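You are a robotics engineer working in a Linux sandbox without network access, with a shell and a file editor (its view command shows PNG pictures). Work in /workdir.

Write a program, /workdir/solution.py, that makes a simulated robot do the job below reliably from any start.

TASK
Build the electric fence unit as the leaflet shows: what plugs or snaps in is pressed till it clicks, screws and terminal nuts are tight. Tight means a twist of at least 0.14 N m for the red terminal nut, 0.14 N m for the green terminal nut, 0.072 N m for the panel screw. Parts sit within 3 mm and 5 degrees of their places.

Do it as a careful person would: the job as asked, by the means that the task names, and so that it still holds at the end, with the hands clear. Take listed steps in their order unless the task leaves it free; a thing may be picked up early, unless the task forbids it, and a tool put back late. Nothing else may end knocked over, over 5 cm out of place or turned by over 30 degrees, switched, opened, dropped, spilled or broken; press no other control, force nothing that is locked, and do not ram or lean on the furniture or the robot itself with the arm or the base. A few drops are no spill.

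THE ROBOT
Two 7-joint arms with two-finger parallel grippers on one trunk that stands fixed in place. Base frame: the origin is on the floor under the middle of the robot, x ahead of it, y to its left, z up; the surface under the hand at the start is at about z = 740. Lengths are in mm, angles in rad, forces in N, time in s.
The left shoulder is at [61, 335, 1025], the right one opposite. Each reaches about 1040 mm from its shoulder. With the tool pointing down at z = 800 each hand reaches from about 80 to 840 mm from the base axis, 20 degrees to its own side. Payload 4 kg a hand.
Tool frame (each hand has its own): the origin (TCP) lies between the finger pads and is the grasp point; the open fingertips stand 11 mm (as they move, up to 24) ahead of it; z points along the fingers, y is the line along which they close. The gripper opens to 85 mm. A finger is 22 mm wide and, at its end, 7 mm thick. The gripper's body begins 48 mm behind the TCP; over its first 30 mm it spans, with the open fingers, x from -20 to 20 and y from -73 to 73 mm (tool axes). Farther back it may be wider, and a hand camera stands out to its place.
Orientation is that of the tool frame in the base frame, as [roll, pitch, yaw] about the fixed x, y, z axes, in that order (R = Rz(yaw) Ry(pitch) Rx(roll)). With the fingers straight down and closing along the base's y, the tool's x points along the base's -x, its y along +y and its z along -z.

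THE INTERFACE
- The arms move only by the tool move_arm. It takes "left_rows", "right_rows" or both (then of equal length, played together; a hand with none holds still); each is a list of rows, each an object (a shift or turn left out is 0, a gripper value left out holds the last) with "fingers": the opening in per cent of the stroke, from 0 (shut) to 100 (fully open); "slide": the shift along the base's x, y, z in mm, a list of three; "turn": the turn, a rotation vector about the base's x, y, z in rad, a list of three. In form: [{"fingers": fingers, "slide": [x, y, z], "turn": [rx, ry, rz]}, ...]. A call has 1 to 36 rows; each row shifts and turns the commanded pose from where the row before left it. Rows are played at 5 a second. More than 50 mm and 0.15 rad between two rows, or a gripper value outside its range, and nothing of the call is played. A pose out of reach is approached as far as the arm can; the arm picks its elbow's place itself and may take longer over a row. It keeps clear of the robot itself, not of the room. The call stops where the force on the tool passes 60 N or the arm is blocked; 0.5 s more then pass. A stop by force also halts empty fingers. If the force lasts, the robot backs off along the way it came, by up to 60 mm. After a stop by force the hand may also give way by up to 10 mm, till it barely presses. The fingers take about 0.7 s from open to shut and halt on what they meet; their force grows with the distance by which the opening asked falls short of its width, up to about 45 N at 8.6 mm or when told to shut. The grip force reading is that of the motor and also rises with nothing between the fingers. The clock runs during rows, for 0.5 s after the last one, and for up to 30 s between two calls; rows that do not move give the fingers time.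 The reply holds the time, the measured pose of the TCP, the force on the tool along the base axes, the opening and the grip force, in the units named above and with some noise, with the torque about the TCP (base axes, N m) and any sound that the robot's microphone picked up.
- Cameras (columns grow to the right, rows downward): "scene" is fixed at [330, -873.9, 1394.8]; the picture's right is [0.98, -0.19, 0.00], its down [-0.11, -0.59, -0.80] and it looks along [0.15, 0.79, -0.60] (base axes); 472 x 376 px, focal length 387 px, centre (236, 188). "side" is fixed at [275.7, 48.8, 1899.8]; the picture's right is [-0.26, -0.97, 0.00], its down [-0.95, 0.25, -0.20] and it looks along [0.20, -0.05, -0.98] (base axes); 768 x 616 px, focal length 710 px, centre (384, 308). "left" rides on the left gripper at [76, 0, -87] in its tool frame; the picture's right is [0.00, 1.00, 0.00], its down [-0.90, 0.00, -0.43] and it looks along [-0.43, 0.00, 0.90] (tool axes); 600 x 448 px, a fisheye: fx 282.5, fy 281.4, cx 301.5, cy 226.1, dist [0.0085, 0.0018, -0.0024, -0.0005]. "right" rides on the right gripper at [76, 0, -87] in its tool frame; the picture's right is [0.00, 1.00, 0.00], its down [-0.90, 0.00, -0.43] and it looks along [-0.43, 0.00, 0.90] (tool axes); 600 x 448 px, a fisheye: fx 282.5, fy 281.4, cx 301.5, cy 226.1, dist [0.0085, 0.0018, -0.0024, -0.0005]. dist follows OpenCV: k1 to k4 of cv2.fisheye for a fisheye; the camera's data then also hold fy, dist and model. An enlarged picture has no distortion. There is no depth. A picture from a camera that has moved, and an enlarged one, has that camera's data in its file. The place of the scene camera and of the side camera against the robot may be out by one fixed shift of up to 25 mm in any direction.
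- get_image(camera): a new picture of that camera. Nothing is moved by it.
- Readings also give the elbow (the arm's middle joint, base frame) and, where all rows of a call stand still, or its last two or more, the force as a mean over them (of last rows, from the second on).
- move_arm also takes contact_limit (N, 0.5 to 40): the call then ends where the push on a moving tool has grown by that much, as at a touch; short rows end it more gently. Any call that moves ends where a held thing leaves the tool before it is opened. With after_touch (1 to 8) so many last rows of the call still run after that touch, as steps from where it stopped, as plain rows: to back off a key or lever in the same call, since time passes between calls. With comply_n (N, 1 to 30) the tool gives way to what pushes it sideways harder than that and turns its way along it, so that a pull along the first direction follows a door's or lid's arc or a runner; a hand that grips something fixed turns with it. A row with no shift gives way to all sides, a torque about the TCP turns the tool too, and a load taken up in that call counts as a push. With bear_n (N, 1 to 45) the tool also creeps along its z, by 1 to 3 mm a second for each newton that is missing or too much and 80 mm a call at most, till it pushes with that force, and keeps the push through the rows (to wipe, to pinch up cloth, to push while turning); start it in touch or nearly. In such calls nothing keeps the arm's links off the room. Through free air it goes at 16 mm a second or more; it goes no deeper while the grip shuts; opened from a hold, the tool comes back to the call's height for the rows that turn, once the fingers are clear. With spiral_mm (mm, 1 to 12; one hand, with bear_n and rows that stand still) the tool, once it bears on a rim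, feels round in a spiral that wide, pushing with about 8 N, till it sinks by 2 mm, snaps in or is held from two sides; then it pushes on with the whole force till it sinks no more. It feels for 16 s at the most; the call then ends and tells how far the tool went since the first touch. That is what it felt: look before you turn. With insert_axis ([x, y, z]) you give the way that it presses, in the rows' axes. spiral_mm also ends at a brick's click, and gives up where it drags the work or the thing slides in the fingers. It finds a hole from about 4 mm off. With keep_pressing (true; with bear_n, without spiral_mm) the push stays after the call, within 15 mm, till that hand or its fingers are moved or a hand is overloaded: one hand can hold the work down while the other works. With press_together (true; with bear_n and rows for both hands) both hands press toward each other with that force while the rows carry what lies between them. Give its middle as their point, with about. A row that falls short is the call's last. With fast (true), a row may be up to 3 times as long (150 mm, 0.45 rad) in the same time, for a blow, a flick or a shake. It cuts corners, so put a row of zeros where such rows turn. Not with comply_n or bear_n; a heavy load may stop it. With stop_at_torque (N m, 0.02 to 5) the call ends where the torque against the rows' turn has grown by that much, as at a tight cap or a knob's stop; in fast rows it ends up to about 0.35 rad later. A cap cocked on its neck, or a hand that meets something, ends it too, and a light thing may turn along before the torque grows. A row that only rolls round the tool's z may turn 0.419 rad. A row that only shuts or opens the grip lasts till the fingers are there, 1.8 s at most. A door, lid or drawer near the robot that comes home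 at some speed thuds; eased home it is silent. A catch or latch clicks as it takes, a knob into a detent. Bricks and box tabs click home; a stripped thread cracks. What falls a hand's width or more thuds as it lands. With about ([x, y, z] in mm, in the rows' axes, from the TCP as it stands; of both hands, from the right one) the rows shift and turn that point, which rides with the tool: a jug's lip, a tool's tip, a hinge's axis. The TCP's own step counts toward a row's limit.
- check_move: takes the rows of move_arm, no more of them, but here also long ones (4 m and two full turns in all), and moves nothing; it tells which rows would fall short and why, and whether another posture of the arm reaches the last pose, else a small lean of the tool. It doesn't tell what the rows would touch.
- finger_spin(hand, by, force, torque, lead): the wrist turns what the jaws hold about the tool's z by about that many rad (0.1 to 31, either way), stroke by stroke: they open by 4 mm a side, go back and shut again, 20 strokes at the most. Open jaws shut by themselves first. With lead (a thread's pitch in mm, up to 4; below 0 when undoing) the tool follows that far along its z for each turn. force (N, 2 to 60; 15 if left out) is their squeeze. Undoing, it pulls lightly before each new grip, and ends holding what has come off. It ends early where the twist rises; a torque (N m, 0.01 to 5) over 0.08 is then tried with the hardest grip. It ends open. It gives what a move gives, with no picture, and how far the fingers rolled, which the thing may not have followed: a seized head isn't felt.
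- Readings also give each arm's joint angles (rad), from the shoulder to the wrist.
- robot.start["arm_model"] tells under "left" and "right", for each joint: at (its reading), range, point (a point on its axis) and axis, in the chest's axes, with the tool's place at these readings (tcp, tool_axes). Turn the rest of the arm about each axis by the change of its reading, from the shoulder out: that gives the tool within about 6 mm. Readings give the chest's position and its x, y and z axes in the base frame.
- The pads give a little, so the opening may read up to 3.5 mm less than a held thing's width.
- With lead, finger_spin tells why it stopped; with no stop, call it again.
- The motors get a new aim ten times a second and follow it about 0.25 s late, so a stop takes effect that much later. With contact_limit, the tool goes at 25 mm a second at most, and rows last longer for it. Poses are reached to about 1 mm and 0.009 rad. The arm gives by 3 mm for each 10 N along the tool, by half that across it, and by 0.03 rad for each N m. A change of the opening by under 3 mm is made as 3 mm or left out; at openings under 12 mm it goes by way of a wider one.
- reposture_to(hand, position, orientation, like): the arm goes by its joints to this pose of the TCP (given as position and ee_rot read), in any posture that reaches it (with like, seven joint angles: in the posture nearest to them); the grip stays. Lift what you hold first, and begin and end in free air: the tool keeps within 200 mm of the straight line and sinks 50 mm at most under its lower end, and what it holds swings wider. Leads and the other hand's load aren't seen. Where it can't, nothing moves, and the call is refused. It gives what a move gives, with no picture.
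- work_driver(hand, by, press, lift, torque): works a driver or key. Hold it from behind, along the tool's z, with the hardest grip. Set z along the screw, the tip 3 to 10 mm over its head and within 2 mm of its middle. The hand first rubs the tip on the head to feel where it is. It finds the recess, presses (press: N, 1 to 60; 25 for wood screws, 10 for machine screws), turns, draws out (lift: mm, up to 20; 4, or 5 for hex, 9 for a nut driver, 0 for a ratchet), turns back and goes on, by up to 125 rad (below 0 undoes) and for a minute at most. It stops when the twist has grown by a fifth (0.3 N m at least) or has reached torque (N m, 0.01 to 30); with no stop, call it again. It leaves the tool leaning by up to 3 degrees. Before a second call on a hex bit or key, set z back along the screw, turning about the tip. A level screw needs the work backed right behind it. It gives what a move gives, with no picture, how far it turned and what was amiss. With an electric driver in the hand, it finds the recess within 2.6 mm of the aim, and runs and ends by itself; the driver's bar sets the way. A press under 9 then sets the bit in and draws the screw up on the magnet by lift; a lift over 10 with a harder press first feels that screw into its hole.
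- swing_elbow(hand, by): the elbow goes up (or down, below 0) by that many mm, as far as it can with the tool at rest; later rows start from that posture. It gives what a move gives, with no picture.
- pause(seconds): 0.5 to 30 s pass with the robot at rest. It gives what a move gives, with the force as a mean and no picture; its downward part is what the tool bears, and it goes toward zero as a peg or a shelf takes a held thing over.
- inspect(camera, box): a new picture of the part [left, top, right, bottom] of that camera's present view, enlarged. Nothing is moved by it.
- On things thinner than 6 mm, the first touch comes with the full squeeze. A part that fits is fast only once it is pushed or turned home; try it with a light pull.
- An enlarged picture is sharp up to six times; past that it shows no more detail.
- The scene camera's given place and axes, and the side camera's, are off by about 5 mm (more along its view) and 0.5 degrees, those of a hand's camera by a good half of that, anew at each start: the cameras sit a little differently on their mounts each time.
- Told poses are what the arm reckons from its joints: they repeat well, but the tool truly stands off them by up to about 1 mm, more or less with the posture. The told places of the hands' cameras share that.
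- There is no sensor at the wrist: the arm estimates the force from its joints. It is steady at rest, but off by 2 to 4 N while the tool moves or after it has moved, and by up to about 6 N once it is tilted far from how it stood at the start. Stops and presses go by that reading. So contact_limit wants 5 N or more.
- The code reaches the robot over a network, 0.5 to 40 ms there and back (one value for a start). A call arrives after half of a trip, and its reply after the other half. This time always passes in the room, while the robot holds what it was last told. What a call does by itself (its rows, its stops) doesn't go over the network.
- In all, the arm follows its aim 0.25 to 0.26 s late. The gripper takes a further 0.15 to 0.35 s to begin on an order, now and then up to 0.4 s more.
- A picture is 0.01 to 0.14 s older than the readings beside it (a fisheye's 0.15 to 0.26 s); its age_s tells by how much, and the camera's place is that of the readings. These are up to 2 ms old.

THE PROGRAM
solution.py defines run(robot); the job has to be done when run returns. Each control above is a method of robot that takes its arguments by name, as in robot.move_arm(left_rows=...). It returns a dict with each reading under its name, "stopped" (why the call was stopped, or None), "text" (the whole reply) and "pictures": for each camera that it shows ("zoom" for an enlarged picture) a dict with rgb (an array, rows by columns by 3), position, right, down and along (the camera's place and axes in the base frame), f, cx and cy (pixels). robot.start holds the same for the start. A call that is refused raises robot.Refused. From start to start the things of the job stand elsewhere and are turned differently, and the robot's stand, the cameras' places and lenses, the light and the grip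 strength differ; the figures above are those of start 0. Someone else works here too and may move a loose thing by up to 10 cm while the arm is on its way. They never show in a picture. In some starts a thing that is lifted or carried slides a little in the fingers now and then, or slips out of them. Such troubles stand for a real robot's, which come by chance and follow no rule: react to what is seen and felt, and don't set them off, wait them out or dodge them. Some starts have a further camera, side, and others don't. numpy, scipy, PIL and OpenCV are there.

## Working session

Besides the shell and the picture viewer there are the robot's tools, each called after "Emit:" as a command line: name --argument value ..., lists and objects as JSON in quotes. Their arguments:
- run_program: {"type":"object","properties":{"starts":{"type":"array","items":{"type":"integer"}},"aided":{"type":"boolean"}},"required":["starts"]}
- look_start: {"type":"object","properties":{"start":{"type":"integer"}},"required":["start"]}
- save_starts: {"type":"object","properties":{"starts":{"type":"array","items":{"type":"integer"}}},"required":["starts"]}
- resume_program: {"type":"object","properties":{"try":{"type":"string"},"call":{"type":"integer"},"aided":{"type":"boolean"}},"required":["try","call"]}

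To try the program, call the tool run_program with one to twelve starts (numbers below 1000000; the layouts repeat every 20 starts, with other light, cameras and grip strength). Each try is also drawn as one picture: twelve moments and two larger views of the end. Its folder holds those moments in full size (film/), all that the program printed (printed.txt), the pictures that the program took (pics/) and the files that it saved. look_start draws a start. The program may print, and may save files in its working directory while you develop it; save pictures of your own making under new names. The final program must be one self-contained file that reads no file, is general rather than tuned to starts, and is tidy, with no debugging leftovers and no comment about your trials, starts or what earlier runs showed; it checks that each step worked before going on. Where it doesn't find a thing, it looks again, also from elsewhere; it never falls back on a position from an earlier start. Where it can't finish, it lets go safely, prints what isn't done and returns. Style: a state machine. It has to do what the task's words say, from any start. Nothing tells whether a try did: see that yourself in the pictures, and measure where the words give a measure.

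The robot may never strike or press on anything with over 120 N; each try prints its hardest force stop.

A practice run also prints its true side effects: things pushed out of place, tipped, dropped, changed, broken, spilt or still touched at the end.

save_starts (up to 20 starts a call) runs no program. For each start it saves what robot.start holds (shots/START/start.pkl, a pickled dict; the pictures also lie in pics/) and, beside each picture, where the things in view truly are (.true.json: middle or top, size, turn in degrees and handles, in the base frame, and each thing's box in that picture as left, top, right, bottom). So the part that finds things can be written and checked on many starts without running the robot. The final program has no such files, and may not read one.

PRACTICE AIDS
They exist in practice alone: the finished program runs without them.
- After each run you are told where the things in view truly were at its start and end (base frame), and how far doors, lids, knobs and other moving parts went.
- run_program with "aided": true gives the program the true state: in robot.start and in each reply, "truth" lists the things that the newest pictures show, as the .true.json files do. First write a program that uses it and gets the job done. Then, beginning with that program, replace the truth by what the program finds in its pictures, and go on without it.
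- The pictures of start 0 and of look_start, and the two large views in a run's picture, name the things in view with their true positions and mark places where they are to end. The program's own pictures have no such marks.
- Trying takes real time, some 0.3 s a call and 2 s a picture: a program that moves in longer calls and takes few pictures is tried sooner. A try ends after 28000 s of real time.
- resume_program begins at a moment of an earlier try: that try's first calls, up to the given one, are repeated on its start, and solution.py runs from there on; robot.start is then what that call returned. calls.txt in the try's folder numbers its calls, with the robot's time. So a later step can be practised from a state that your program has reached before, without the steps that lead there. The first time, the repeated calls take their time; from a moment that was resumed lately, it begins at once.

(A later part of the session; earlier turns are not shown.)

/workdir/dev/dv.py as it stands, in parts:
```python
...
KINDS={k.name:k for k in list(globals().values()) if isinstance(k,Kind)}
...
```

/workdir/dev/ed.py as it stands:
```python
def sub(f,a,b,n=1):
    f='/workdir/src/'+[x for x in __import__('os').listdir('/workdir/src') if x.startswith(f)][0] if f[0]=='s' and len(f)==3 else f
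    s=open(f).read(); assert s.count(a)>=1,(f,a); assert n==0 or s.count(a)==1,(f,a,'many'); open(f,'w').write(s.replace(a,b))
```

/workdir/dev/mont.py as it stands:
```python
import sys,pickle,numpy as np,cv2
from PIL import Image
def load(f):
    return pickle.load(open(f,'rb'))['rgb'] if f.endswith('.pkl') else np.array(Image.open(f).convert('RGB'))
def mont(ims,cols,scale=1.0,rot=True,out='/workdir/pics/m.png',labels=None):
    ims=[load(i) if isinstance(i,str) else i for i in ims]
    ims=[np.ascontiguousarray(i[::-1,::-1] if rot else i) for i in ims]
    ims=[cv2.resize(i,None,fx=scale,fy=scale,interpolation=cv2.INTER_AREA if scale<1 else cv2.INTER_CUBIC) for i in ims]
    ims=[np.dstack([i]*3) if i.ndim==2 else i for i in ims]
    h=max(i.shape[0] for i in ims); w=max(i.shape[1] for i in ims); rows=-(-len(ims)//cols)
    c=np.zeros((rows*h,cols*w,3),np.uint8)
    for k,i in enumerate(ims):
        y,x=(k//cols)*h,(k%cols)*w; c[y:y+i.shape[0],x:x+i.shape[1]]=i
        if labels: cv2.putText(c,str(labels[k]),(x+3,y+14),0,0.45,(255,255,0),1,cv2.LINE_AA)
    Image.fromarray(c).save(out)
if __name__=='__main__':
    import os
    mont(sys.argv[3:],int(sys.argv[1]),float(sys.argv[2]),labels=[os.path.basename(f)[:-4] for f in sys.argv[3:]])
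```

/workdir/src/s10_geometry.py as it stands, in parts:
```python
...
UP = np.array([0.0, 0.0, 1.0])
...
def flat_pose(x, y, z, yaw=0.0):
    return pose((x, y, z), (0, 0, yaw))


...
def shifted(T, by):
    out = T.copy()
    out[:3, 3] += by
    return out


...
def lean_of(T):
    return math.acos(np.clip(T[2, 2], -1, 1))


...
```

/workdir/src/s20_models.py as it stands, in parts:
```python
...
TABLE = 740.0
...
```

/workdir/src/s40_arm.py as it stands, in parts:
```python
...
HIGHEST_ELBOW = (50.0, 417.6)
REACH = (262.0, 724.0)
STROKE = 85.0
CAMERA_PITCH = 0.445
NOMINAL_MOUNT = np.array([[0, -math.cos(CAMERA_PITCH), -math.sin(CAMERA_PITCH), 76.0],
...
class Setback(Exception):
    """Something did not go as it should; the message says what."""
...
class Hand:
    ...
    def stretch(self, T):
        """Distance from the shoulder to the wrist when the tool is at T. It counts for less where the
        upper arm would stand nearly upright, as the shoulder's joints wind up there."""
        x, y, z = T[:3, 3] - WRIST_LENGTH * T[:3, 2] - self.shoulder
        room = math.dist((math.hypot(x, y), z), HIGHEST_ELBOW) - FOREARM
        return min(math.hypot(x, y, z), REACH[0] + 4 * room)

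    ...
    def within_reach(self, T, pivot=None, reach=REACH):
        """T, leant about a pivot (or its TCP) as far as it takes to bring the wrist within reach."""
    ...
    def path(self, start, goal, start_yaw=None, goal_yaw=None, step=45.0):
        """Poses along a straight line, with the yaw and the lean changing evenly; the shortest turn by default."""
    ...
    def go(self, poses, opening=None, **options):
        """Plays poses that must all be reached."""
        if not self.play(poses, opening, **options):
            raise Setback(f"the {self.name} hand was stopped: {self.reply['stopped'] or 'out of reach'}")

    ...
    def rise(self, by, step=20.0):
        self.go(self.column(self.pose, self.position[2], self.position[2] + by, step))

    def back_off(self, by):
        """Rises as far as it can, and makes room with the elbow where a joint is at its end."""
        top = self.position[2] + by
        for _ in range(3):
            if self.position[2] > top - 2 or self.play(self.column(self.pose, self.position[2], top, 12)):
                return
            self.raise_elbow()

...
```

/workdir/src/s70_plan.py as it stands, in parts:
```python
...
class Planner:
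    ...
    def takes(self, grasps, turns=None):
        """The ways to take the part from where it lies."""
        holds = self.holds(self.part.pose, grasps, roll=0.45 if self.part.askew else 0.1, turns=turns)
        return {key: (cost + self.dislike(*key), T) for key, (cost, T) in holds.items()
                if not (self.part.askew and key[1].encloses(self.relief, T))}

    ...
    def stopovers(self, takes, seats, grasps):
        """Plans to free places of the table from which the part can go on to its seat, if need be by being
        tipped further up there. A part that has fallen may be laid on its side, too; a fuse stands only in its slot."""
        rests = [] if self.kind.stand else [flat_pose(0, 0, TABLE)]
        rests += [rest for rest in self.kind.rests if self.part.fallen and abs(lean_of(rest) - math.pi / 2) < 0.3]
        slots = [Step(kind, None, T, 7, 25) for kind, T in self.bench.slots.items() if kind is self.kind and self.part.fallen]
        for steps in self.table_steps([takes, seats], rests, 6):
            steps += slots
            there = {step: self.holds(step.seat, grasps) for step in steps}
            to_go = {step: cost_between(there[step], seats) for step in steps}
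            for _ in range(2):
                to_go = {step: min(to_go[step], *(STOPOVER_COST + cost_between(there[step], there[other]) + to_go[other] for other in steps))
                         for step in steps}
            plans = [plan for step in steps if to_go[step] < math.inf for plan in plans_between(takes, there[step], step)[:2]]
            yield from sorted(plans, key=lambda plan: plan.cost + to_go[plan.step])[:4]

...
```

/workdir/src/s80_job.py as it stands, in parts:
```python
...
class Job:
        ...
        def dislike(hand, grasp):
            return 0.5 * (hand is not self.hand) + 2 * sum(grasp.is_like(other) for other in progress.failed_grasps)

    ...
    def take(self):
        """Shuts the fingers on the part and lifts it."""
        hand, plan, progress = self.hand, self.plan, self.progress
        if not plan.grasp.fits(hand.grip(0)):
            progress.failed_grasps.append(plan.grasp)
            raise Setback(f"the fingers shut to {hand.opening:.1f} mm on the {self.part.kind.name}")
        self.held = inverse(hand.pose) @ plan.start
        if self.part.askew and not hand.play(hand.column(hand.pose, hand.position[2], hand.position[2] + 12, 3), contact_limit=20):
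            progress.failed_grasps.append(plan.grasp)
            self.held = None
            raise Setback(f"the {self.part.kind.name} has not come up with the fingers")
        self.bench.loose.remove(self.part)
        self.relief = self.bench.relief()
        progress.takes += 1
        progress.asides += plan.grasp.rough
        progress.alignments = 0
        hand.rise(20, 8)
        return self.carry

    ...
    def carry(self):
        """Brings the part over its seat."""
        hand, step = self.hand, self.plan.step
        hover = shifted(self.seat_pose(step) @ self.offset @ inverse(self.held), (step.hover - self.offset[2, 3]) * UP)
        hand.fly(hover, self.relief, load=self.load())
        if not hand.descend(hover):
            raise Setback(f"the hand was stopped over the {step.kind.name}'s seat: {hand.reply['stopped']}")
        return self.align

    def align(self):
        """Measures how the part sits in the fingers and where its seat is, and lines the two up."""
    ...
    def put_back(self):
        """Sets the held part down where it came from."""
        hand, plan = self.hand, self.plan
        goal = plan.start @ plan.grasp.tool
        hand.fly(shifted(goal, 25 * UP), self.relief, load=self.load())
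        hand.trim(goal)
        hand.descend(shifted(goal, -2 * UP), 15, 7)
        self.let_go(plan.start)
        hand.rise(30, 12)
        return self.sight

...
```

```bash
cd /workdir; cat src/s25_kit.py; cat dev/x31.py; cat dev/ed.py; cat dev/build.py
```

```text
class Grip:
    """A way to hold a part: the heading of the closing line, the width between the pads, the point
    that they must cover, and how far past that point the fingertips may reach, the best first."""

    def __init__(self, heading, width, height, depths, at=(0, 0)):
        self.heading, self.width, self.depths = heading, width, depths
        self.point = (*at, height)


def tipped(model, heading, tilt, T=np.eye(4)):
    """The pose of a model that is tipped from T towards a heading, and touches the table."""
    T = pose(turn=tilt * np.array([-math.sin(heading), math.cos(heading), 0])) @ T
    return shifted(T, (TABLE - carry(T, model.corners)[:, 2].min()) * UP)


def fallen_poses(model, headings):
    """The poses in which a model may lie on the table, tipped over towards these headings; the most upright first."""
    centre = np.average([solid.corners.mean(0) for solid in model.solids], 0, [solid.volume for solid in model.solids])
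    poses = {}
    for heading in headings:
        plane = np.array([(math.cos(heading), math.sin(heading), 0), UP])
        hull = ConvexHull(model.corners @ plane.T)
        for (a, b), (outward, upward, _) in zip(hull.points[hull.simplices], hull.equations):
            tilt, length = abs(math.atan2(outward, -upward)), np.linalg.norm(b - a)
            if tilt > 0.5 and length > 3.5 and -1.5 < (plane @ centre - a) @ (b - a) / length < length + 1.5:
                poses[round(tilt / 0.26), heading * (tilt < 3)] = tipped(model, heading, tilt)
    return sorted(poses.values(), key=lean_of)


class Kind:
    """A kind of part. `symmetry` is how often it is the same in a full turn; 0 for a round one. `waist` is the
    height at which to hold it once it has fallen over, and `stand` how high over the table it stands before that."""

    def __init__(self, name, model, symmetry, grips=(), waist=None, stand=0.0):
        self.name, self.model, self.symmetry, self.grips, self.waist, self.stand = name, model, symmetry, grips, waist, stand
        self.colours = sorted({solid.colour for solid in model.solids} - {"any"})
        self.size = model.high - model.low
        self.turns = [flat_pose(0, 0, 0, yaw) for yaw in np.linspace(0, 2 * math.pi, symmetry or 24, endpoint=False)]
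        self.headings = () if waist is None else (X, Y) if symmetry else (X,)
        self.rests = [flat_pose(0, 0, TABLE + stand), *fallen_poses(model, self.headings)]

    def attitudes(self):
        """Poses that cover all the ways in which a part may lie askew. One that is too flat to fall over only slants."""
        if not self.headings:
            return [tipped(self.model, k * math.pi / 3, 0.25 * (k > 0)) for k in range(7)]
        return [tipped(self.model, heading, k * math.pi / 8) for heading in self.headings for k in range(9) if k % 8 or heading == X]

    def yaws(self, T, step):
        """The turns about the upright, `step` apart, that make a difference to a part that rests like T."""
        symmetry = self.symmetry if abs(T[2, 2]) > 0.99 else 1
        return np.arange(0, 2 * math.pi / symmetry - 0.01, step) if symmetry else (0.0,)


X, Y = 0.0, math.pi / 2
HOUSING = Kind("housing", housing_model(), 1)
TRANSFORMER = Kind("transformer", block_model(44, 50, 52.7, 3, "red", 16.5, 29.8, [box(44.1, 17.6, 0.3, 53.9, "black")]), 2,
                   [Grip(X, 44, 45, (8, 5, 2)), Grip(Y, 50, 45, (8, 5, 2))], 27)
CAPACITOR = Kind("capacitor", block_model(30, 54, 48, 3.6, "blue", 17.8, 27), 2,
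                 [Grip(X, 30, 41, (7, 4, 1.5)), Grip(Y, 54, 41, (7, 4, 1.5))], 24)
BATTERY = Kind("battery", block_model(38, 70, 54, 6, "green", 23, 31.2), 2,
               [Grip(X, 38, 44, (7, 4, 1.5)), Grip(Y, 70, 44, (7, 4, 1.5))], 27)
BOARD = Kind("board", board_model(), 1, [Grip(X, 28, 24, (7, 4), (0, 2.9))])
SIREN = Kind("siren", siren_model(), 0, [Grip(X, 41.8, 30, (5, 3, 1.5))], 18)
RELAY = Kind("relay", relay_model(), 2, [Grip(X, 22, 22, (7, 3)), Grip(Y, 22, 22, (7, 3))], 18)
RED_FUSE = Kind("red fuse", fuse_model("red"), 2, [Grip(X, 19, 16, (5, 2.5))], 18, RACK_SLOT)
YELLOW_FUSE = Kind("yellow fuse", fuse_model("yellow"), 2, [Grip(X, 19, 16, (5, 2.5))], 18, RACK_SLOT)
PANEL = Kind("panel", panel_model(), 1, [Grip(X, 16, 47, (12,))])
SCREW = Kind("screw", screw_model(), 0, [Grip(X, 9, 13.2, (2.7,))], 13.2)
ROCKER_GRIPS = [Grip(X, 24, 16.5, (2.7, 1.8)), Grip(Y, 18, 16.5, (2.7, 1.8))]
RED_ROCKER = Kind("red rocker", rocker_model("red"), 2, ROCKER_GRIPS, 15.4)
BLACK_ROCKER = Kind("black rocker", rocker_model("black"), 2, ROCKER_GRIPS, 15.4)
KNOB = Kind("knob", knob_model(), 0, [Grip(X, 22.2, 11, (6, 3))], 9)
LAMP = Kind("lamp", lamp_model(), 0, [Grip(X, 15, 20, (4, 2))], 13)
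DISPLAY = Kind("display", display_model(), 2, [Grip(X, 28, 17, (4, 2.5, 1)), Grip(Y, 50, 17, (4, 2.5, 1))], 15)
RED_NUT = Kind("red nut", nut_model("red"), 0, [Grip(X, 25.8, 14, (6, 3))], 12)
GREEN_NUT = Kind("green nut", nut_model("green"), 0, [Grip(X, 25.8, 14, (6, 3))], 12)


class Thread:
    """A thread's pitch, its length from the first touch to tight, and the twist to tighten it to."""

    def __init__(self, pitch, length, torque):
        self.pitch, self.length, self.torque = pitch, length, torque
        self.angle = 2 * math.pi * length / pitch

    def left_after(self, angle):
        return self.length * max(1 - angle / self.angle, 0)


class Step:
    """A part and its seat on its parent, where it rests, snaps in or is screwed on. The heights count from the seat:
    where it may first touch (`entry`), where it is lined up (`hover`), where it may be let go. `steepest` is how
    many degrees the tool may lean there. In a `narrow` seat the knuckles may brush the wall as they open."""

    def __init__(self, kind, parent, seat, entry, hover, let_go=(0,), steepest=32, narrow=False, snaps=False, thread=None):
        self.kind, self.parent, self.seat, self.narrow = kind, parent, seat, narrow
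        self.entry, self.hover, self.steepest, self.snaps, self.thread = entry, hover, steepest, snaps, thread
        self.let_go = (thread.length, thread.length + 3) if thread else let_go


SOCKET = SOCKET_TOP - 7
STEPS = (
    Step(TRANSFORMER, HOUSING, flat_pose(40, -72, FLOOR), 13, 85, (0, 5)),
    Step(CAPACITOR, HOUSING, flat_pose(40, -5, FLOOR), 13, 85, (0, 5)),
    Step(BATTERY, HOUSING, flat_pose(40, 68, FLOOR), 13, 85, (0, 5)),
    Step(BOARD, HOUSING, flat_pose(-40, 35, BOARD_SEAT), 6, 67),
    Step(SIREN, HOUSING, flat_pose(-40, -68, FLOOR), 13, 85, (0, 6)),
    Step(RELAY, BOARD, flat_pose(0, 33.9, SOCKET), 7, 35, steepest=15, snaps=True),
    Step(RED_FUSE, BOARD, flat_pose(0, -22, SOCKET), 7, 35, narrow=True, snaps=True),
    Step(YELLOW_FUSE, BOARD, flat_pose(0, -43, SOCKET), 7, 35, narrow=True, snaps=True),
    Step(PANEL, HOUSING, flat_pose(0, 0, RIM + 3 - PANEL_TOP), 15, 33),
    *(Step(SCREW, PANEL, flat_pose(*at, PANEL_TOP - 12), 12, 30, steepest=48, thread=Thread(0.8, 5.2, 0.105)) for at in POSTS),
    *(Step(BLACK_ROCKER if k else RED_ROCKER, PANEL, flat_pose(*at, PANEL_TOP - 13), 13, 30, (0, 1.5, 3), 15, snaps=True)
      for k, at in enumerate(ROCKER_HOLES)),
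    Step(KNOB, PANEL, flat_pose(-52, -46, PANEL_TOP + 2.5), 18, 33, steepest=15, snaps=True),
    Step(LAMP, PANEL, flat_pose(-52, -94, PANEL_TOP - 11), 11, 28, steepest=15, snaps=True),
    Step(DISPLAY, PANEL, flat_pose(52, 62, PANEL_TOP - 12), 12, 30, steepest=15, snaps=True),
    *(Step(kind, PANEL, flat_pose(*STUDS[colour], PANEL_TOP + 5.3), 15, 31, thread=Thread(1.0, 5.7, 0.3))
      for kind, colour in ((RED_NUT, "red"), (GREEN_NUT, "green"))),
)
from tplan import *
import zlib
def state(run,n,k=-1):
    f=sorted(glob.glob(f'/workdir/runs/{run}/state_*_{n:02d}.z'))[k]; st=pickle.loads(zlib.decompress(open(f,'rb').read())); b=Bench()
    b.housing, b.rack, b.table, b.unknown, b.clutter = st['housing'], st['rack'], st['table'], st['unknown'], st['clutter']
    b.slots = {K[n]: T for n, T in st['slots'].items()}; b.fitted = [(K[n], T) for n, T in st['fitted']]
    b.loose=[Part(K[n],T,s) for n,T,s in st['loose']]; return b
def case(run,n,j,k=-1):
    b=state(run,n,k); st=STEPS[n]; fs=sorted(glob.glob(f"/workdir/runs/{run}/v*_sight_{st.kind.name.replace(' ','')}.vw")); T=lv(fs[j]).items[0][1]
    ps=[p for p in b.loose if p.kind is st.kind]; part=ps[-1]; part.pose=T; part.askew=b.is_over_unit(part.middle); return b,part,st
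def desc(p): return 'R'*p.grasp.rough+f'{p.hand.name[0]}{p.cost:.0f}:{lean(p.start@p.grasp.tool)}/{lean(p.goal@p.grasp.tool)}>{lean_of(p.goal)/DEG:.0f}'+'s'*(p.step.entry>0)
if __name__=='__main__':
    for k in KINDS.values(): print(k.name,[round(lean_of(r)/DEG) for r in k.rests])
    for run,n,j in (('037_start170',16,2),('037_start176',6,3)):
        b,part,st=case(run,n,j); print(part.middle,lean_of(part.pose)/DEG,'low',carry(part.pose,part.kind.model.corners)[:,2].min())
        print([desc(p) for p in itertools.islice(plans_for(hands,b,part,st,lambda h,g:0,False,False),8)])
        P=Planner(hands,b,part,1,lambda h,g:0); usual=top_grasps(part.kind)+side_grasps(part.kind)
        def pitches(H): return sorted({round(math.degrees(math.acos(-g.tool[2,2]))) for _,g in H})
        print('all',pitches([(0,g) for g in usual]),'takes',pitches(P.takes(usual)),'seats',pitches(P.seat_holds(st,usual)))
        for rest in [flat_pose(0,0,TABLE),*part.kind.rests]:
            H={}
            for y in np.arange(8)*math.pi/4: H.update(P.holds(shifted(flat_pose(0,0,0,y)@rest,(*part.middle[:2],0)),usual))
            print(' rest',round(lean_of(rest)/DEG),pitches(H))
        if part.kind in b.slots: print(' slot',pitches(P.holds(b.slots[part.kind],usual)))
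def sub(f,a,b,n=1):
    f='/workdir/src/'+[x for x in __import__('os').listdir('/workdir/src') if x.startswith(f)][0] if f[0]=='s' and len(f)==3 else f
    s=open(f).read(); assert s.count(a)>=1,(f,a); assert n==0 or s.count(a)==1,(f,a,'many'); open(f,'w').write(s.replace(a,b))
"""build.py [-d] [-r STATEFILE NSTEPS] [tails]: -d enables the '#D ' lines and adds dev/dbg.py"""
import sys,glob,re,base64,os
args=sys.argv[1:]; dbg='-d' in args; args=[a for a in args if a!='-d']; tail=''
if '-r' in args:
    i=args.index('-r'); f=glob.glob(args[i+1])[0]; n=int(args[i+2]); del args[i:i+3]; dbg=True
    tail=f"\nRESUME = {base64.b64encode(open(f,'rb').read())!r}\nRESUME_STEPS = {n}\n"
    t=float(os.path.basename(f).split('_')[1]); calls=[l.split() for l in open(os.path.dirname(f)+'/calls.txt')]
    print('resume at call',[c[0] for c in calls if c[-1] in('move_arm','swing_elbow') and float(c[1])<=t+0.06][-1])
mods=sorted(glob.glob('/workdir/src/s*.py'))
src='\n\n'.join(open(f).read().strip('\n')+'\n' for f in mods)
src=re.sub(r'(?m)^( *)#D ',r'\1',src) if dbg else re.sub(r'(?m)^ *#D .*\n','',src)
if '-f' in args: args.remove('-f'); src+='\nFAST = 1\n'
for t in (['dbg'] if dbg else [])+args: src+='\n\n'+open(f'/workdir/dev/{t}.py').read()
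src+=tail
open('/workdir/solution.py','w').write(src); compile(src,'solution.py','exec'); print(len(src.splitlines()),'lines')
```

```bash
cd /workdir; pkill -f x32.py; cp -r src old/src_run037; cat dev/x30.py; dev/lg 037_start174 0 200 all | cut -c1-260 | tail -60; ls runs/037_start174 | head -30
```

```text
import glob,re,numpy as np
rows=[]
for f in sorted(glob.glob('runs/03[0-27]_start*/log.txt')):
    L=open(f).read().split('\n')
    for i,l in enumerate(L):
        m=re.match(r'\d+ == take (transformer|battery|panel|capacitor)',l)
        if not m: continue
        tr=[x for x in L[i+1:i+7] if x.lstrip().startswith('~')]
        if len(tr)<3 or not L[i+3].split()[1:3]==['==','carry']: continue
        P=[np.array(re.search(r'\[(.*?)\]',x).group(1).split(),float) for x in tr[:3]]
        F=np.array(re.search(r'F \[(.*?)\]',tr[1]).group(1).split(),float)
        q=re.search(r'q \[(.*?)\]',tr[1]).group(1)
        s=np.array([61,335 if tr[0].split()[1]=='l' else -335])
        t=[float(x.split()[0][1:]) for x in tr[:3]]
        rows.append((m.group(1),np.linalg.norm(P[0][:2]-s),(P[1]-P[0]).round(1),F[2],q,(P[2]-P[1]).round(0)[2],round(t[2]-t[1],1),f[5:17],'BLOCK' if 'blocked' in tr[2] else ''))
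for k in ('transformer','battery','panel'):
    R=sorted([r for r in rows if r[0]==k],key=lambda r:r[1])
    for r in R[::4 if k!='transformer' else 3][:-1]+R[-9 if k=='transformer' else -3:]: print(r[0],round(r[1]),*r[2:])
152     rest 90 score 0.2 edges 1384 z 0.6 worth 1.24
152     rest 180 score 0.7 edges 1448 z 0.9 worth 4.3
152     rest 180 score 0.44 edges 1381 z 0.4 worth 2.7
152     rest 180 score 0.33 edges 1378 z 0.4 worth 2.04
152     rest 180 score 0.21 edges 1348 z 1.1 worth 1.24
152   made out  0.84
152   sight [-0.13 -0.08  1.48] -0.0 lean 0 0.84
152 == prepare transformer
152   holds 18 138 4
152   plan right direct  cost 13.4 grasp 2.0 44 lean [-12.71 -27.44   0.  ] [30.   -0.05  0.  ]
152 == approach transformer
      ~159.8 r [ 889.  -524.2  846.1] F [-0.4  1.4  0.4] w 52.4 tw -0.3 q [-0.2  1.2 -0.2  0.6  0.4  0.9 -0.4] {'stops so far': 1}
160   hover [ 0.28 -0.4  -0.48] 0.0 0.97
      ~161.2 r [ 889.6 -523.5  846.8] F [-0.7  0.   0.8] w 52.4 tw -0.3 q [-0.2  1.2 -0.2  0.6  0.4  0.9 -0.4] {'stops so far': 1}
      ~162.5 r [ 889.6 -524.3  845.3] F [-1.2 -0.3  0.9] w 52.4 tw -0.3 q [-0.2  1.2 -0.2  0.6  0.4  0.9 -0.4] {'stops so far': 1}
      ~163.8 r [ 889.2 -524.   846.2] F [-0.5  0.1 -0.3] w 52.4 tw -0.3 q [-0.2  1.2 -0.2  0.6  0.4  0.9 -0.4] {'stops so far': 1}
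      ~166.7 r [ 889.5 -524.2  802.6] F [-0.3  0.   1.7] w 52.4 tw -0.3 q [-0.2  1.3 -0.2  0.6  0.4  0.8 -0.4] {'stops so far': 1}
167 == take transformer
      ~168.3 r [ 889.6 -524.   803. ] F [-0.8 -0.2  1.1] w 44.0 tw -0.3 q [-0.2  1.3 -0.2  0.6  0.4  0.8 -0.4] {'stops so far': 1}
      ~169.4 r [ 886.8 -523.2  808.1] F [-0.6  0.5 -5.1] w 44.0 tw -0.3 q [-0.2  1.3 -0.2  0.6  0.4  0.9 -0.4] {'stops so far': 1}
169 == carry transformer
      ~171.7 r [ 881.3 -521.1  866. ] F [-1.5  0.5 -5.3] w 44.0 tw -0.3 q [-0.2  1.2 -0.2  0.4  0.4  1.1 -0.4] {'stopped': 'stopped in row 6 (right hand): the arm was blocked; the commanded pose is now the meas
172 SETBACK the right hand was stopped: stopped in row 6 (right hand): the arm was blocked; the commanded pose is now the measured one
172 == recover transformer
      ~173.0 r [ 878.3 -520.5  847.1] F [ 0.8  0.5 -4.2] w 44.0 tw -0.3 q [-0.2  1.3 -0.2  0.4  0.4  1.1 -0.4] {'stops so far': 2}
173 == put_back transformer
      ~174.2 r [ 891.2 -524.5  838.2] F [-0.9  0.6 -5.9] w 44.0 tw -0.3 q [-0.3  1.2 -0.3  0.6  0.5  0.8 -0.4] {'stops so far': 2}
      ~175.5 r [ 891.5 -524.7  846.3] F [-0.1 -0.5 -5.6] w 44.0 tw -0.3 q [-0.3  1.2 -0.3  0.6  0.5  0.9 -0.4] {'stops so far': 2}
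      ~176.8 r [ 888.7 -524.5  837.9] F [ 0.4 -0.6 -4.6] w 44.0 tw -0.3 q [-0.3  1.2 -0.3  0.6  0.5  0.9 -0.4] {'stops so far': 2}
      ~178.9 r [ 890.4 -522.9  839.8] F [-1.6  0.2 -4.7] w 44.0 tw -0.3 q [-0.3  1.2 -0.3  0.6  0.5  0.9 -0.4] {'stops so far': 2}
      ~182.5 r [ 889.9 -525.3  803.4] F [-0.9  0.7 -2.7] w 44.0 tw -0.3 q [-0.2  1.3 -0.3  0.6  0.5  0.8 -0.5] {'stops so far': 2}
      ~184.4 r [ 889.7 -524.9  800.6] F [-0.5  1.2  0.2] w 49.6 tw -0.3 q [-0.2  1.3 -0.3  0.6  0.5  0.8 -0.5] {'stops so far': 2}
      ~185.5 r [ 889.2 -524.9  830.4] F [-1.2  0.8 -1.3] w 49.6 tw -0.3 q [-0.2  1.2 -0.3  0.6  0.5  0.8 -0.4] {'stops so far': 2}
186 == sight transformer
      ~186.8 r [ 889.3 -525.1  924.9] F [ 1.   0.  -0.3] w 49.6 tw -0.3 q [-0.2  1.2 -0.3  0.4  0.4  1.1 -0.4] {'stops so far': 2}
      ~188.4 r [ 816.9 -508.4  925.5] F [-0.7  0.4  0.6] w 85.2 tw 0.0 q [-0.3  1.1 -0.4  0.4  0.4  1.3 -0.1] {'stops so far': 2}
      ~192.4 r [ 858.9 -469.6  859.3] F [0.1 0.5 0.9] w 85.2 tw 1.6 q [-0.1  1.2 -0.3  0.5  0.8  1.2  1.3] {'stops so far': 2}
      ~195.2 r [ 858.6 -505.8  874.3] F [0.3 0.7 0.5] w 85.2 tw 0.7 q [-0.3  1.2 -0.4  0.5  0.5  1.1  0.5] {'stops so far': 2}
195     rest 0 score 0.85 edges 1626 z 0.6 worth 5.41
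195     rest 0 score 0.49 edges 1655 z 0.2 worth 3.14
195     rest 0 score 0.4 edges 1624 z 0.1 worth 2.57
195     rest 0 score 0.2 edges 1491 z 0.1 worth 1.22
195     rest 90 score 0.36 edges 1674 z 0.9 worth 2.32
195     rest 90 score 0.42 edges 1548 z 0.9 worth 2.63
195     rest 90 score 0.28 edges 1603 z 0.5 worth 1.76
195     rest 90 score 0.17 edges 1446 z 0.8 worth 1.05
195     rest 90 score 0.31 edges 1434 z 0.4 worth 1.88
195     rest 90 score 0.25 edges 1377 z 0.5 worth 1.5
195     rest 90 score 0.2 edges 1466 z 0.5 worth 1.23
195     rest 90 score 0.16 edges 1306 z 0.2 worth 0.96
195     rest 180 score 0.7 edges 1420 z 0.7 worth 4.27
195     rest 180 score 0.5 edges 1419 z 0.9 worth 3.06
195     rest 180 score 0.33 edges 1374 z 0.4 worth 2.0
195     rest 180 score 0.21 edges 1335 z 0.0 worth 1.27
195   made out  0.85
195   sight [ 0.11 -0.77  0.96] -0.1 lean 0 0.85
195 == prepare transformer
195   holds 18 138 4
195   plan right direct  cost 13.5 grasp 2.0 44 lean [-12.97 -27.02   0.  ] [30.   -0.05  0.  ]
195 == approach transformer
calls.txt
film
film.png
log.txt
pics
printed.txt
solution.py
state_0094.7_00.z
v001_locate_transformer.vw
v002_locate_transformer.vw
v003_calib_transformer.vw
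v004_calib_transformer.vw
v005_calib_transformer.vw
v006_calib_transformer.vw
v007_calib_transformer.vw
v008_calib_transformer.vw
v009_calib_transformer.vw
v010_calib_transformer.vw
v011_survey_transformer.vw
v012_survey_transformer.vw
v013_survey_transformer.vw
v014_survey_transformer.vw
v015_survey_transformer.vw
v016_survey_transformer.vw
v017_survey_transformer.vw
v018_survey_transformer.vw
v019_survey_transformer.vw
v020_survey_transformer.vw
v021_survey_transformer.vw
v022_survey_transformer.vw
```

```bash
cd /workdir; python3 dev/x30.py | cut -c1-200; grep -n "blocked" runs/037_start179/log.txt | cut -c1-200; grep -n "plan " runs/037_start179/log.txt | head -8; grep -n "plan " runs/037_start174/log.txt | head -20
```

```text
transformer 375 [-0.3  0.  19.4] -4.6 -0.8  0.6 -0.6  2.   0.6  0.7  0.6 72.0 1.5 032_start145 
transformer 397 [ 0.4 -0.6 20.1] -5.1 -0.1  0.5 -0.1  2.1  0.   0.5  0.3 70.0 1.5 030_start81/ 
transformer 442 [-0.1 -0.1 20.3] -5.6  0.3  0.6  0.   1.8 -0.   0.7 -0.6 72.0 1.7 031_start136 
transformer 529 [-0.1 -0.4 19.6] -6.2  0.1  0.8 -0.   1.5  0.   0.9  0.9 70.0 1.4 031_start127 
transformer 546 [-0.9  0.6 19.4] -5.3  0.9  1.   1.1  1.6 -0.8  1.  -0.4 72.0 1.4 037_start179 
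transformer 563 [-0.4 -0.1 20.1] -5.1 -0.2  0.8  0.1  1.4 -0.1  1.   0.6 72.0 1.6 032_start143 
transformer 603 [ 0.2 -0.6 20. ] -5.9  0.2  0.9 -0.1  1.2  0.1  1.1  0.1 71.0 1.4 031_start138 
transformer 615 [-0.2  1.  19.2] -4.8  0.4  0.8  0.2  1.4 -0.1  0.7 -0.4 73.0 1.6 032_start157 
transformer 624 [ 0.2 -0.1 20.2] -6.4 -0.6  1.1 -0.9  1.   0.8  1.3  1.1 68.0 1.5 031_start120 
transformer 661 [ 0.4  0.2 20.3] -5.3  0.3  1.1 -0.1  0.9  0.1  1.2  0.1 72.0 1.6 031_start124 
transformer 688 [-0.5 -0.5 19.2] -5.1  0.1  1.   0.   0.9 -0.1  1.1  0.3 74.0 1.6 031_start129 
transformer 717 [-0.5  0.2 19.9] -4.4 -0.1  1.2 -0.4  0.7  0.4  1.2 -0.2 73.0 1.6 037_start170 
transformer 759 [ 0.  -0.5 19.6] -5.4  0.1  1.1  0.1  0.9  0.1  0.9 -0.4 80.0 1.7 031_start135 
transformer 763 [-0.2  0.  20.5] -6.7 -0.2  1.2 -0.1  0.5  0.1  1.2 -0.3 76.0 2.4 032_start154 
transformer 834 [-0.2 -0.2 20. ] -6.6  0.3  1.2  0.3  0.8 -0.3  0.7  0.2 83.0 2.3 031_start139 
transformer 845 [-3.4 -1.   5.8] -4.0  0.3  1.3  0.5  0.4 -0.9  1.1 -2.3 48.0 2.4 037_start179 BLOCK
transformer 850 [-2.8  0.8  5.1] -5.1 -0.2  1.3 -0.2  0.6  0.4  0.9 -0.4 58.0 2.3 037_start174 BLOCK
transformer 841 [-4.5 -0.9  3. ] -4.1  0.3  1.3  0.4  0.5 -0.8  1.1 -2.3 69.0 2.3 037_start179 BLOCK
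transformer 842 [-0.7  0.2 17.8] -3.6 -0.3  1.2 -0.3  0.6  0.6  0.8 -0.5 73.0 1.6 030_start74/ 
transformer 845 [-3.4 -1.   5.8] -4.0  0.3  1.3  0.5  0.4 -0.9  1.1 -2.3 48.0 2.4 037_start179 BLOCK
transformer 848 [ 0.1  0.  20. ] -2.6  0.3  1.2  0.1  0.8 -0.6  0.6  0.7 175.0 3.4 037_start179 
transformer 850 [-2.6  0.8  6.8] -6.1 -0.2  1.3 -0.2  0.6  0.5  0.9 -0.4 58.0 2.2 037_start174 BLOCK
transformer 850 [-2.8  0.8  5.1] -5.1 -0.2  1.3 -0.2  0.6  0.4  0.9 -0.4 58.0 2.3 037_start174 BLOCK
transformer 851 [-2.9  1.3  7.5] -4.4 -0.2  1.3 -0.2  0.6  0.4  0.9 -0.4 56.0 2.2 037_start174 BLOCK
transformer 852 [-2.5  0.7  8.1] -5.3 -0.2  1.3 -0.2  0.5  0.4  0.9 -0.4 46.0 2.3 037_start174 BLOCK
transformer 867 [-3.5  1.3  1.3] -4.9 -0.2  1.3 -0.2  0.4  0.4  0.9 -0.4 2.0 2.3 037_start174 BLOCK
battery 327 [-0.8 -0.5 20.1] -4.7 -0.3  0.5 -0.3  2.2  0.3  0.5 -1.1 78.0 1.5 031_start127 
battery 349 [-0.2 -0.5 20.9] -3.4 -0.2  0.5 -0.4  2.1  0.4  0.6 -1.7 76.0 1.6 037_start176 
battery 393 [-0.4 -0.7 20.1] -3.4 -0.3  0.6 -0.4  2.   0.3  0.7 -1.2 74.0 1.6 031_start139 
battery 401 [-0.2  0.1 20.2] -1.9 -0.7  0.9 -1.1  2.   1.   1.  -1.7 8.0 1.2 037_start167 
battery 402 [-0.2 -0.4 19.7] -2.9 -0.8  1.  -1.2  1.9  1.1  1.1 -1.7 8.0 1.2 037_start167 
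battery 404 [-0.2 -0.1 19.8] -4.3 -0.5  0.6 -0.6  1.9  0.5  0.7  0.1 74.0 1.6 030_start72/ 
battery 438 [ 0.3 -0.3 19.9] -1.0 -0.   0.6 -0.1  1.9  0.1  0.7 -0.5 75.0 1.6 037_start179 
battery 441 [ 0.3  0.3 19.9] -1.6 -0.1  0.6 -0.3  1.8  0.3  0.7 -0.8 72.0 1.5 032_start142 
battery 444 [ 1.  -0.2 20.6] -5.8 -0.2  0.7 -0.6  1.8  0.5  0.8  0.8 77.0 1.6 030_start81/ 
battery 467 [-0.7  0.5 20.1] -2.2 -0.   0.6 -0.3  1.8  0.3  0.6 -0.2 78.0 1.6 030_start66/ 
battery 474 [ 0.  -0.3 20.3] -2.8  0.2  0.7 -0.3  1.7  0.3  0.8 -0.1 7.0 1.2 037_start173 
battery 475 [ 0.4 -0.1 19.9] -3.6  0.2  0.7 -0.3  1.7  0.3  0.8 -0.1 7.0 1.2 037_start173 
battery 475 [ 0.8  0.4 20. ] -3.3  0.2  0.7 -0.3  1.7  0.3  0.8 -0.1 8.0 1.2 037_start173 
battery 477 [-0.9 -0.1 20.1] -2.8  0.4  0.7  0.   1.7 -0.   0.8 -1.4 7.0 3.3 037_start173 
battery 482 [ 0.2 -0.3 20.3] -2.8  0.3  0.7 -0.1  1.7  0.1  0.8 -0.2 77.0 1.6 037_start163 
battery 499 [-0.4  0.4 19.6] -2.4  0.   0.8 -0.5  1.6  0.4  0.9 -0.4 79.0 1.5 030_start85/ 
battery 575 [-0.5 -0.3 20.1] -3.7 -0.1  0.7 -0.3  1.7  0.1  0.5  0.6 78.0 1.6 032_start150 
battery 581 [-0.5 -0.1 19.2] -5.2  0.   0.7 -0.2  1.7 -0.1  0.5  0.7 79.0 1.5 037_start170 
battery 581 [-0.1  0.5 20.1] -2.5 -0.1  0.8 -0.4  1.7  0.1  0.5  0.5 78.0 1.5 030_start90/ 
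panel 480 [ 0.9  0.4 20.2] -5.1  0.3  0.7  0.5  1.7 -0.4  0.8 -1.3 79.0 1.6 031_start133 
panel 513 [ 0.2  0.2 19.6] -4.2 -0.3  1.1 -1.4  1.5  1.1  1.5  0.4 6.0 0.8 037_start167 
panel 513 [-0.5  0.4 20.5] -2.4 -0.   0.7 -0.7  1.5  0.5  1.1 -2.3 5.0 0.8 037_start167 
panel 540 [ 0.3  0.  19.3] -4.9 -0.1  0.8 -0.1  1.5  0.1  0.9  0.5 70.0 1.4 032_start145 
panel 546 [-1.  -0.4 19.8] -4.7  0.1  0.8  0.1  1.4 -0.1  0.9 -0.2 69.0 1.4 037_start163 
panel 587 [-0.7 -0.4 20.1] -4.2 -0.1  0.9 -0.1  1.2  0.1  1.   0.8 72.0 1.6 031_start120 
panel 595 [ 0.5  0.4 19.7] -3.1 -0.3  1.  -0.6  1.2  0.5  1.1  1.2 77.0 1.6 030_start82/ 
panel 617 [ 0.4  0.5 19.8] -3.1 -0.5  1.1 -0.7  1.1  0.7  1.2 -0.1 76.0 1.6 037_start176 
panel 656 [-0.5 -0.2 18.9] -4.5 -0.1  1.1 -0.4  0.9  0.3  1.3  1.8 73.0 1.3 031_start131 
panel 668 [ 0.7 -0.3 20.1] -3.4 -0.1  1.1 -0.2  0.8  0.2  1.3 -1.6 74.0 1.6 037_start175 
panel 696 [ 0.2 -0.1 19.3] -3.7 -0.5  1.3 -0.8  0.6  0.7  1.5  0.4 75.0 1.6 031_start139 
panel 751 [-0.6  0.  19.9] -3.2 -0.1  1.3  0.1  0.3  0.2  1.4 -1.3 22.0 1.0 032_start157 
panel 760 [-0.5  0.1 20.3] -8.4 -0.2  1.3  0.3  0.4 -0.8  1.4  1.5 23.0 1.0 037_start170 
panel 760 [-0.2  0.7 19.3] -1.0 -0.2  1.3  0.   0.4 -0.5  1.4 -1.6 66.0 1.4 030_start90/ 
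128:      ~197.7 r [853.4 -79.3 843.9] F [-0.1 -1.3 -4.2] w 64.7 tw -2.6 q [ 0.3  1.3  0.5  0.3 -0.8  1.3 -2.5] {'stopped': 'stopped in row 6 (right hand): the arm was blocked; the commanded pose is n
129:198 SETBACK the right hand was stopped: stopped in row 6 (right hand): the arm was blocked; the commanded pose is now the measured one
184:      ~281.8 r [851.9 -81.5 862.1] F [-1.7 -2.1 -4.8] w 48.7 tw -2.6 q [ 0.3  1.3  0.4  0.3 -0.7  1.3 -2.5] {'stopped': 'stopped in row 6 (right hand): the arm was blocked; the commanded pose is n
185:282 SETBACK the right hand was stopped: stopped in row 6 (right hand): the arm was blocked; the commanded pose is now the measured one
189:      ~284.9 r [846.2 -82.8 893.3] F [-1.4 -1.4 -3.4] w 48.7 tw -2.6 q [ 0.2  1.3  0.4  0.2 -0.7  1.3 -2.5] {'stopped': 'stopped in row 4 (right hand): the arm was blocked; the commanded pose is n
190:285 SETBACK the right hand was stopped: stopped in row 4 (right hand): the arm was blocked; the commanded pose is now the measured one
72:128   plan right direct  cost 13.1 grasp 2.0 44 lean [  6.97 -29.25   0.  ] [30.   -0.07  0.  ]
116:154   plan right via [ 601.83 -238.31] tilt 1 rough cost 11.0 grasp 2.1 63 lean [ 19.8 -19.8   0. ] [-21.02 -19.17   0.  ]
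172:239   plan right via [ 601.92 -237.95] tilt 0 rough cost 10.8 grasp 3.8 62 lean [ 19.8 -19.8   0. ] [-27.78   0.3    0.  ]
229:321   plan right via [ 602. -238.] tilt 0  cost 18.8 grasp 5.3 44 lean [ 20.05 -30.11   0.  ] [ 25.46 -25.46   0.  ]
280:384   plan right direct  cost 5.5 grasp 1.3 50 lean [-8.56 -7.98  0.  ] [ -0.03 -12.     0.  ]
317:431   plan left direct  cost 2.8 grasp 0.8 30 lean [-0.1   0.21  0.  ] [0. 0. 0.]
354:469   plan left direct  cost 0.7 grasp 0.0 38 lean [0.19 0.3  0.  ] [ 0. -0.  0.]
414:508   plan left direct  cost 0.6 grasp 0.0 38 lean [ 0.13 -0.15  0.  ] [ 0. -0.  0.]
66:115   plan right direct  cost 13.4 grasp 2.0 44 lean [-12.89 -27.14   0.  ] [30.   -0.05  0.  ]
113:152   plan right direct  cost 13.4 grasp 2.0 44 lean [-12.71 -27.44   0.  ] [30.   -0.05  0.  ]
162:195   plan right direct  cost 13.5 grasp 2.0 44 lean [-12.97 -27.02   0.  ] [30.   -0.05  0.  ]
209:238   plan right direct  cost 13.4 grasp 2.0 44 lean [-12.77 -27.11   0.  ] [30.   -0.05  0.  ]
253:275   plan right direct  cost 13.6 grasp 2.0 44 lean [-12.68 -27.25   0.  ] [30.   -0.05  0.  ]
```

```bash
cd /workdir/dev; cat > e_heave.py <<'EOF'
from ed import sub
sub('s40','''    def back_off(self, by):''','''    def heave(self, by):
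        """Lifts a heavy part. Far out the shoulder is too weak for that, unless the tool leans to bring the wrist in."""
        span = np.linalg.norm((self.position - self.shoulder)[:2])
        reach = (0, max(HEAVY_REACH - span / 2, self.stretch(self.pose) - 45))
        self.go(self.path(self.pose, self.within_reach(shifted(self.pose, by * UP), reach=reach), step=by / 3))

    def back_off(self, by):''')
sub('s40','''REACH = (262.0, 724.0)
''','''REACH = (262.0, 724.0)
HEAVY_REACH = 1090.0
''')
sub('s80','''        hand.rise(20, 8)
        return self.carry''','''        if self.part.kind.size.prod() > 100e3:
            hand.heave(20)
        else:
            hand.rise(20, 8)
        return self.carry''')
sub('s80','''            return self.align
        progress.failed_grasps.append(self.plan.grasp)
        raise Setback(f"the {step.kind.name} does not go into its seat")''','''            return self.align
        raise Setback(f"the {step.kind.name} does not go into its seat")''')
sub('s80','''        hand, plan = self.hand, self.plan
        goal = plan.start @ plan.grasp.tool
''','''        hand, plan = self.hand, self.plan
        self.progress.failed_grasps.append(plan.grasp)
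        goal = plan.start @ plan.grasp.tool
''')
sub('s70','''        rests = [] if self.kind.stand else [flat_pose(0, 0, TABLE)]
        rests += [rest for rest in self.kind.rests if self.part.fallen and abs(lean_of(rest) - math.pi / 2) < 0.3]
''','''        rests = [] if self.kind.stand else [flat_pose(0, 0, TABLE)]
        slants = [abs(lean_of(rest) - math.pi / 2) for rest in self.kind.rests]
        rests += [rest for rest, slant in zip(self.kind.rests, slants) if self.part.fallen and slant < min(min(slants) + 0.05, 0.3)]
''')
sub('s70','''        """The ways to take the part from where it lies."""
        holds = self.holds(self.part.pose, grasps, roll=0.45 if self.part.askew else 0.1, turns=turns)
        return {key: (cost + self.dislike(*key), T) for key, (cost, T) in holds.items()
''','''        """The ways to take the part from where it lies. It may seem to have sunk into the table a little."""
        sunk = max(TABLE - carry(self.part.pose, self.kind.model.corners)[:, 2].min(), 0) * UP
        holds = self.holds(shifted(self.part.pose, sunk), grasps, roll=0.45 if self.part.askew else 0.1, turns=turns)
        return {key: (cost + self.dislike(*key), shifted(T, -sunk)) for key, (cost, T) in holds.items()
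''')
EOF
python3 e_heave.py; cd ..; python3 dev/build.py -d; cd dev; head -20 dv.py; for k in 1; do OMP_NUM_THREADS=1 timeout 500 python3 x31.py; done; python3 - <<'EOF'
from dv import *
for k in KINDS.values(): print(k.name, k.size, round(k.size.prod()/1e3))
EOF
```

```text
2529 lines
"""dev loader: exec the src modules, plus drawing helpers"""
import glob,pickle,sys,os
sys.path.insert(0,'/workdir/dev')
for f in sorted(glob.glob('/workdir/src/s*.py')):
    exec(compile(open(f).read(),f,'exec'),globals())
from mont import mont
View.rgb=property(lambda v:v.image.rgb)
np.set_printoptions(precision=2,suppress=True,linewidth=200)
_a=0.445
MOUNT0=np.eye(4); MOUNT0[:3,:3]=np.array([[0,1,0],[-np.cos(_a),0,-np.sin(_a)],[-np.sin(_a),0,np.cos(_a)]]).T; MOUNT0[:3,3]=(76.3,0,-87.4)
def told(p):
    T=np.eye(4); T[:3,:3]=Rotation.from_matrix(np.stack([p['right'],p['down'],p['along']],1)).as_matrix(); T[:3,3]=p['position']; return T
def draw(view,items,up=1,gamma=0.8,crop=None):
    im=(255*(view.rgb/255.)**gamma).astype(np.uint8)
    if up!=1: im=cv2.resize(im,None,fx=up,fy=up,interpolation=cv2.INTER_CUBIC)
    allu=[]
    for model,T in items:
        o=Outline(view,model,T,3.0/up*1.5)
        for u in o.uv:
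            q=np.round((u+0.5)*up-0.5).astype(int); im[q[1],q[0]]=(255,0,255)
housing [0]
transformer [0, 90, 90, 180]
capacitor [0, 90, 90, 168, 180]
battery [0, 90, 90, 170, 180]
board [0]
siren [0, 90, 135, 180]
relay [0, 36, 90, 90, 180]
red fuse [0, 70, 90, 90, 180]
yellow fuse [0, 70, 90, 90, 180]
panel [0]
screw [0, 79, 180]
red rocker [0, 79, 79, 180]
black rocker [0, 79, 79, 180]
knob [0, 91, 180]
lamp [0, 75, 100, 135, 180]
display [0, 75, 75, 180]
red nut [0, 67, 90, 180]
green nut [0, 67, 90, 180]
[ 499.41 -155.93  749.12] 99.07486477829866 low 739.9577364141848
['l17:59/40>0', 'l18:54/45>0', 'l3:9/10>100', 'l3:9/10>100', 'l17:59/40>0', 'l18:54/45>0', 'l3:9/10>100', 'l3:9/10>100']
all [0, 6, 12, 20, 30, 35, 40, 45, 55, 70, 90, 125, 135, 145, 180] takes [35, 40, 45, 55, 70, 90, 125, 135] seats [0, 6, 12]
 rest 0 [0, 6, 12, 20, 30, 35, 40, 45, 55]
 rest 0 [0, 6, 12, 20, 30, 35, 40, 45, 55]
 rest 75 [12, 20, 30, 35, 40, 45, 55, 70, 90, 125, 135]
 rest 100 [35, 40, 45, 55, 70, 90, 125, 135, 145]
 rest 135 [70, 90, 125, 135, 145, 180]
 rest 180 [125, 135, 145, 180]
[ 521.46 -218.07  741.93] 90.50599168810676 low 739.3028899434798
['r30:66/25>0s', 'r25:66/25>0s', 'r2:1/0>90', 'r3:1/0>90', 'r2:1/0>90', 'r25:66/25>0s', 'r25:66/25>0s', 'r2:1/0>90']
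all [0, 6, 12, 20, 25, 30, 35, 40, 45, 55, 70, 90, 125, 135, 145, 180] takes [25, 35, 45, 55, 70, 90, 125, 135] seats [0, 6, 12, 20, 25, 30]
 rest 0 [0, 6, 12, 20, 25, 30, 35, 40, 45, 55]
 rest 0 [0, 6, 12, 20, 25, 30, 35, 40, 45, 55]
 rest 70 [25, 35, 45, 55, 70, 90, 125, 135]
 rest 90 [25, 35, 45, 55, 70, 90, 125, 135, 145]
 rest 90 [35, 45, 55, 70, 90, 125, 135, 145]
 rest 180 [125, 135, 145, 180]
 slot [0, 6, 12, 20, 25, 30, 35, 40, 45, 55]
housing [198. 268.  83.] 4404
transformer [44.2 50.  54.3] 120
capacitor [30.2 54.  49.6] 81
battery [38.2 70.  55.6] 149
board [ 56.  110.   31.5] 194
siren [42.15 42.15 36.4 ] 65
relay [22. 22. 29.] 14
red fuse [19.  5. 21.] 2
yellow fuse [19.  5. 21.] 2
panel [178. 248.  52.] 2295
screw [ 9.21  9.21 16.  ] 1
red rocker [24.  18.  23.7] 10
black rocker [24.  18.  23.7] 10
knob [22.69 22.69 16.85] 9
lamp [18.15 18.15 25.  ] 8
display [28.  50.  20.8] 29
red nut [26.01 26.01 21.  ] 14
green nut [26.01 26.01 21.  ] 14
```

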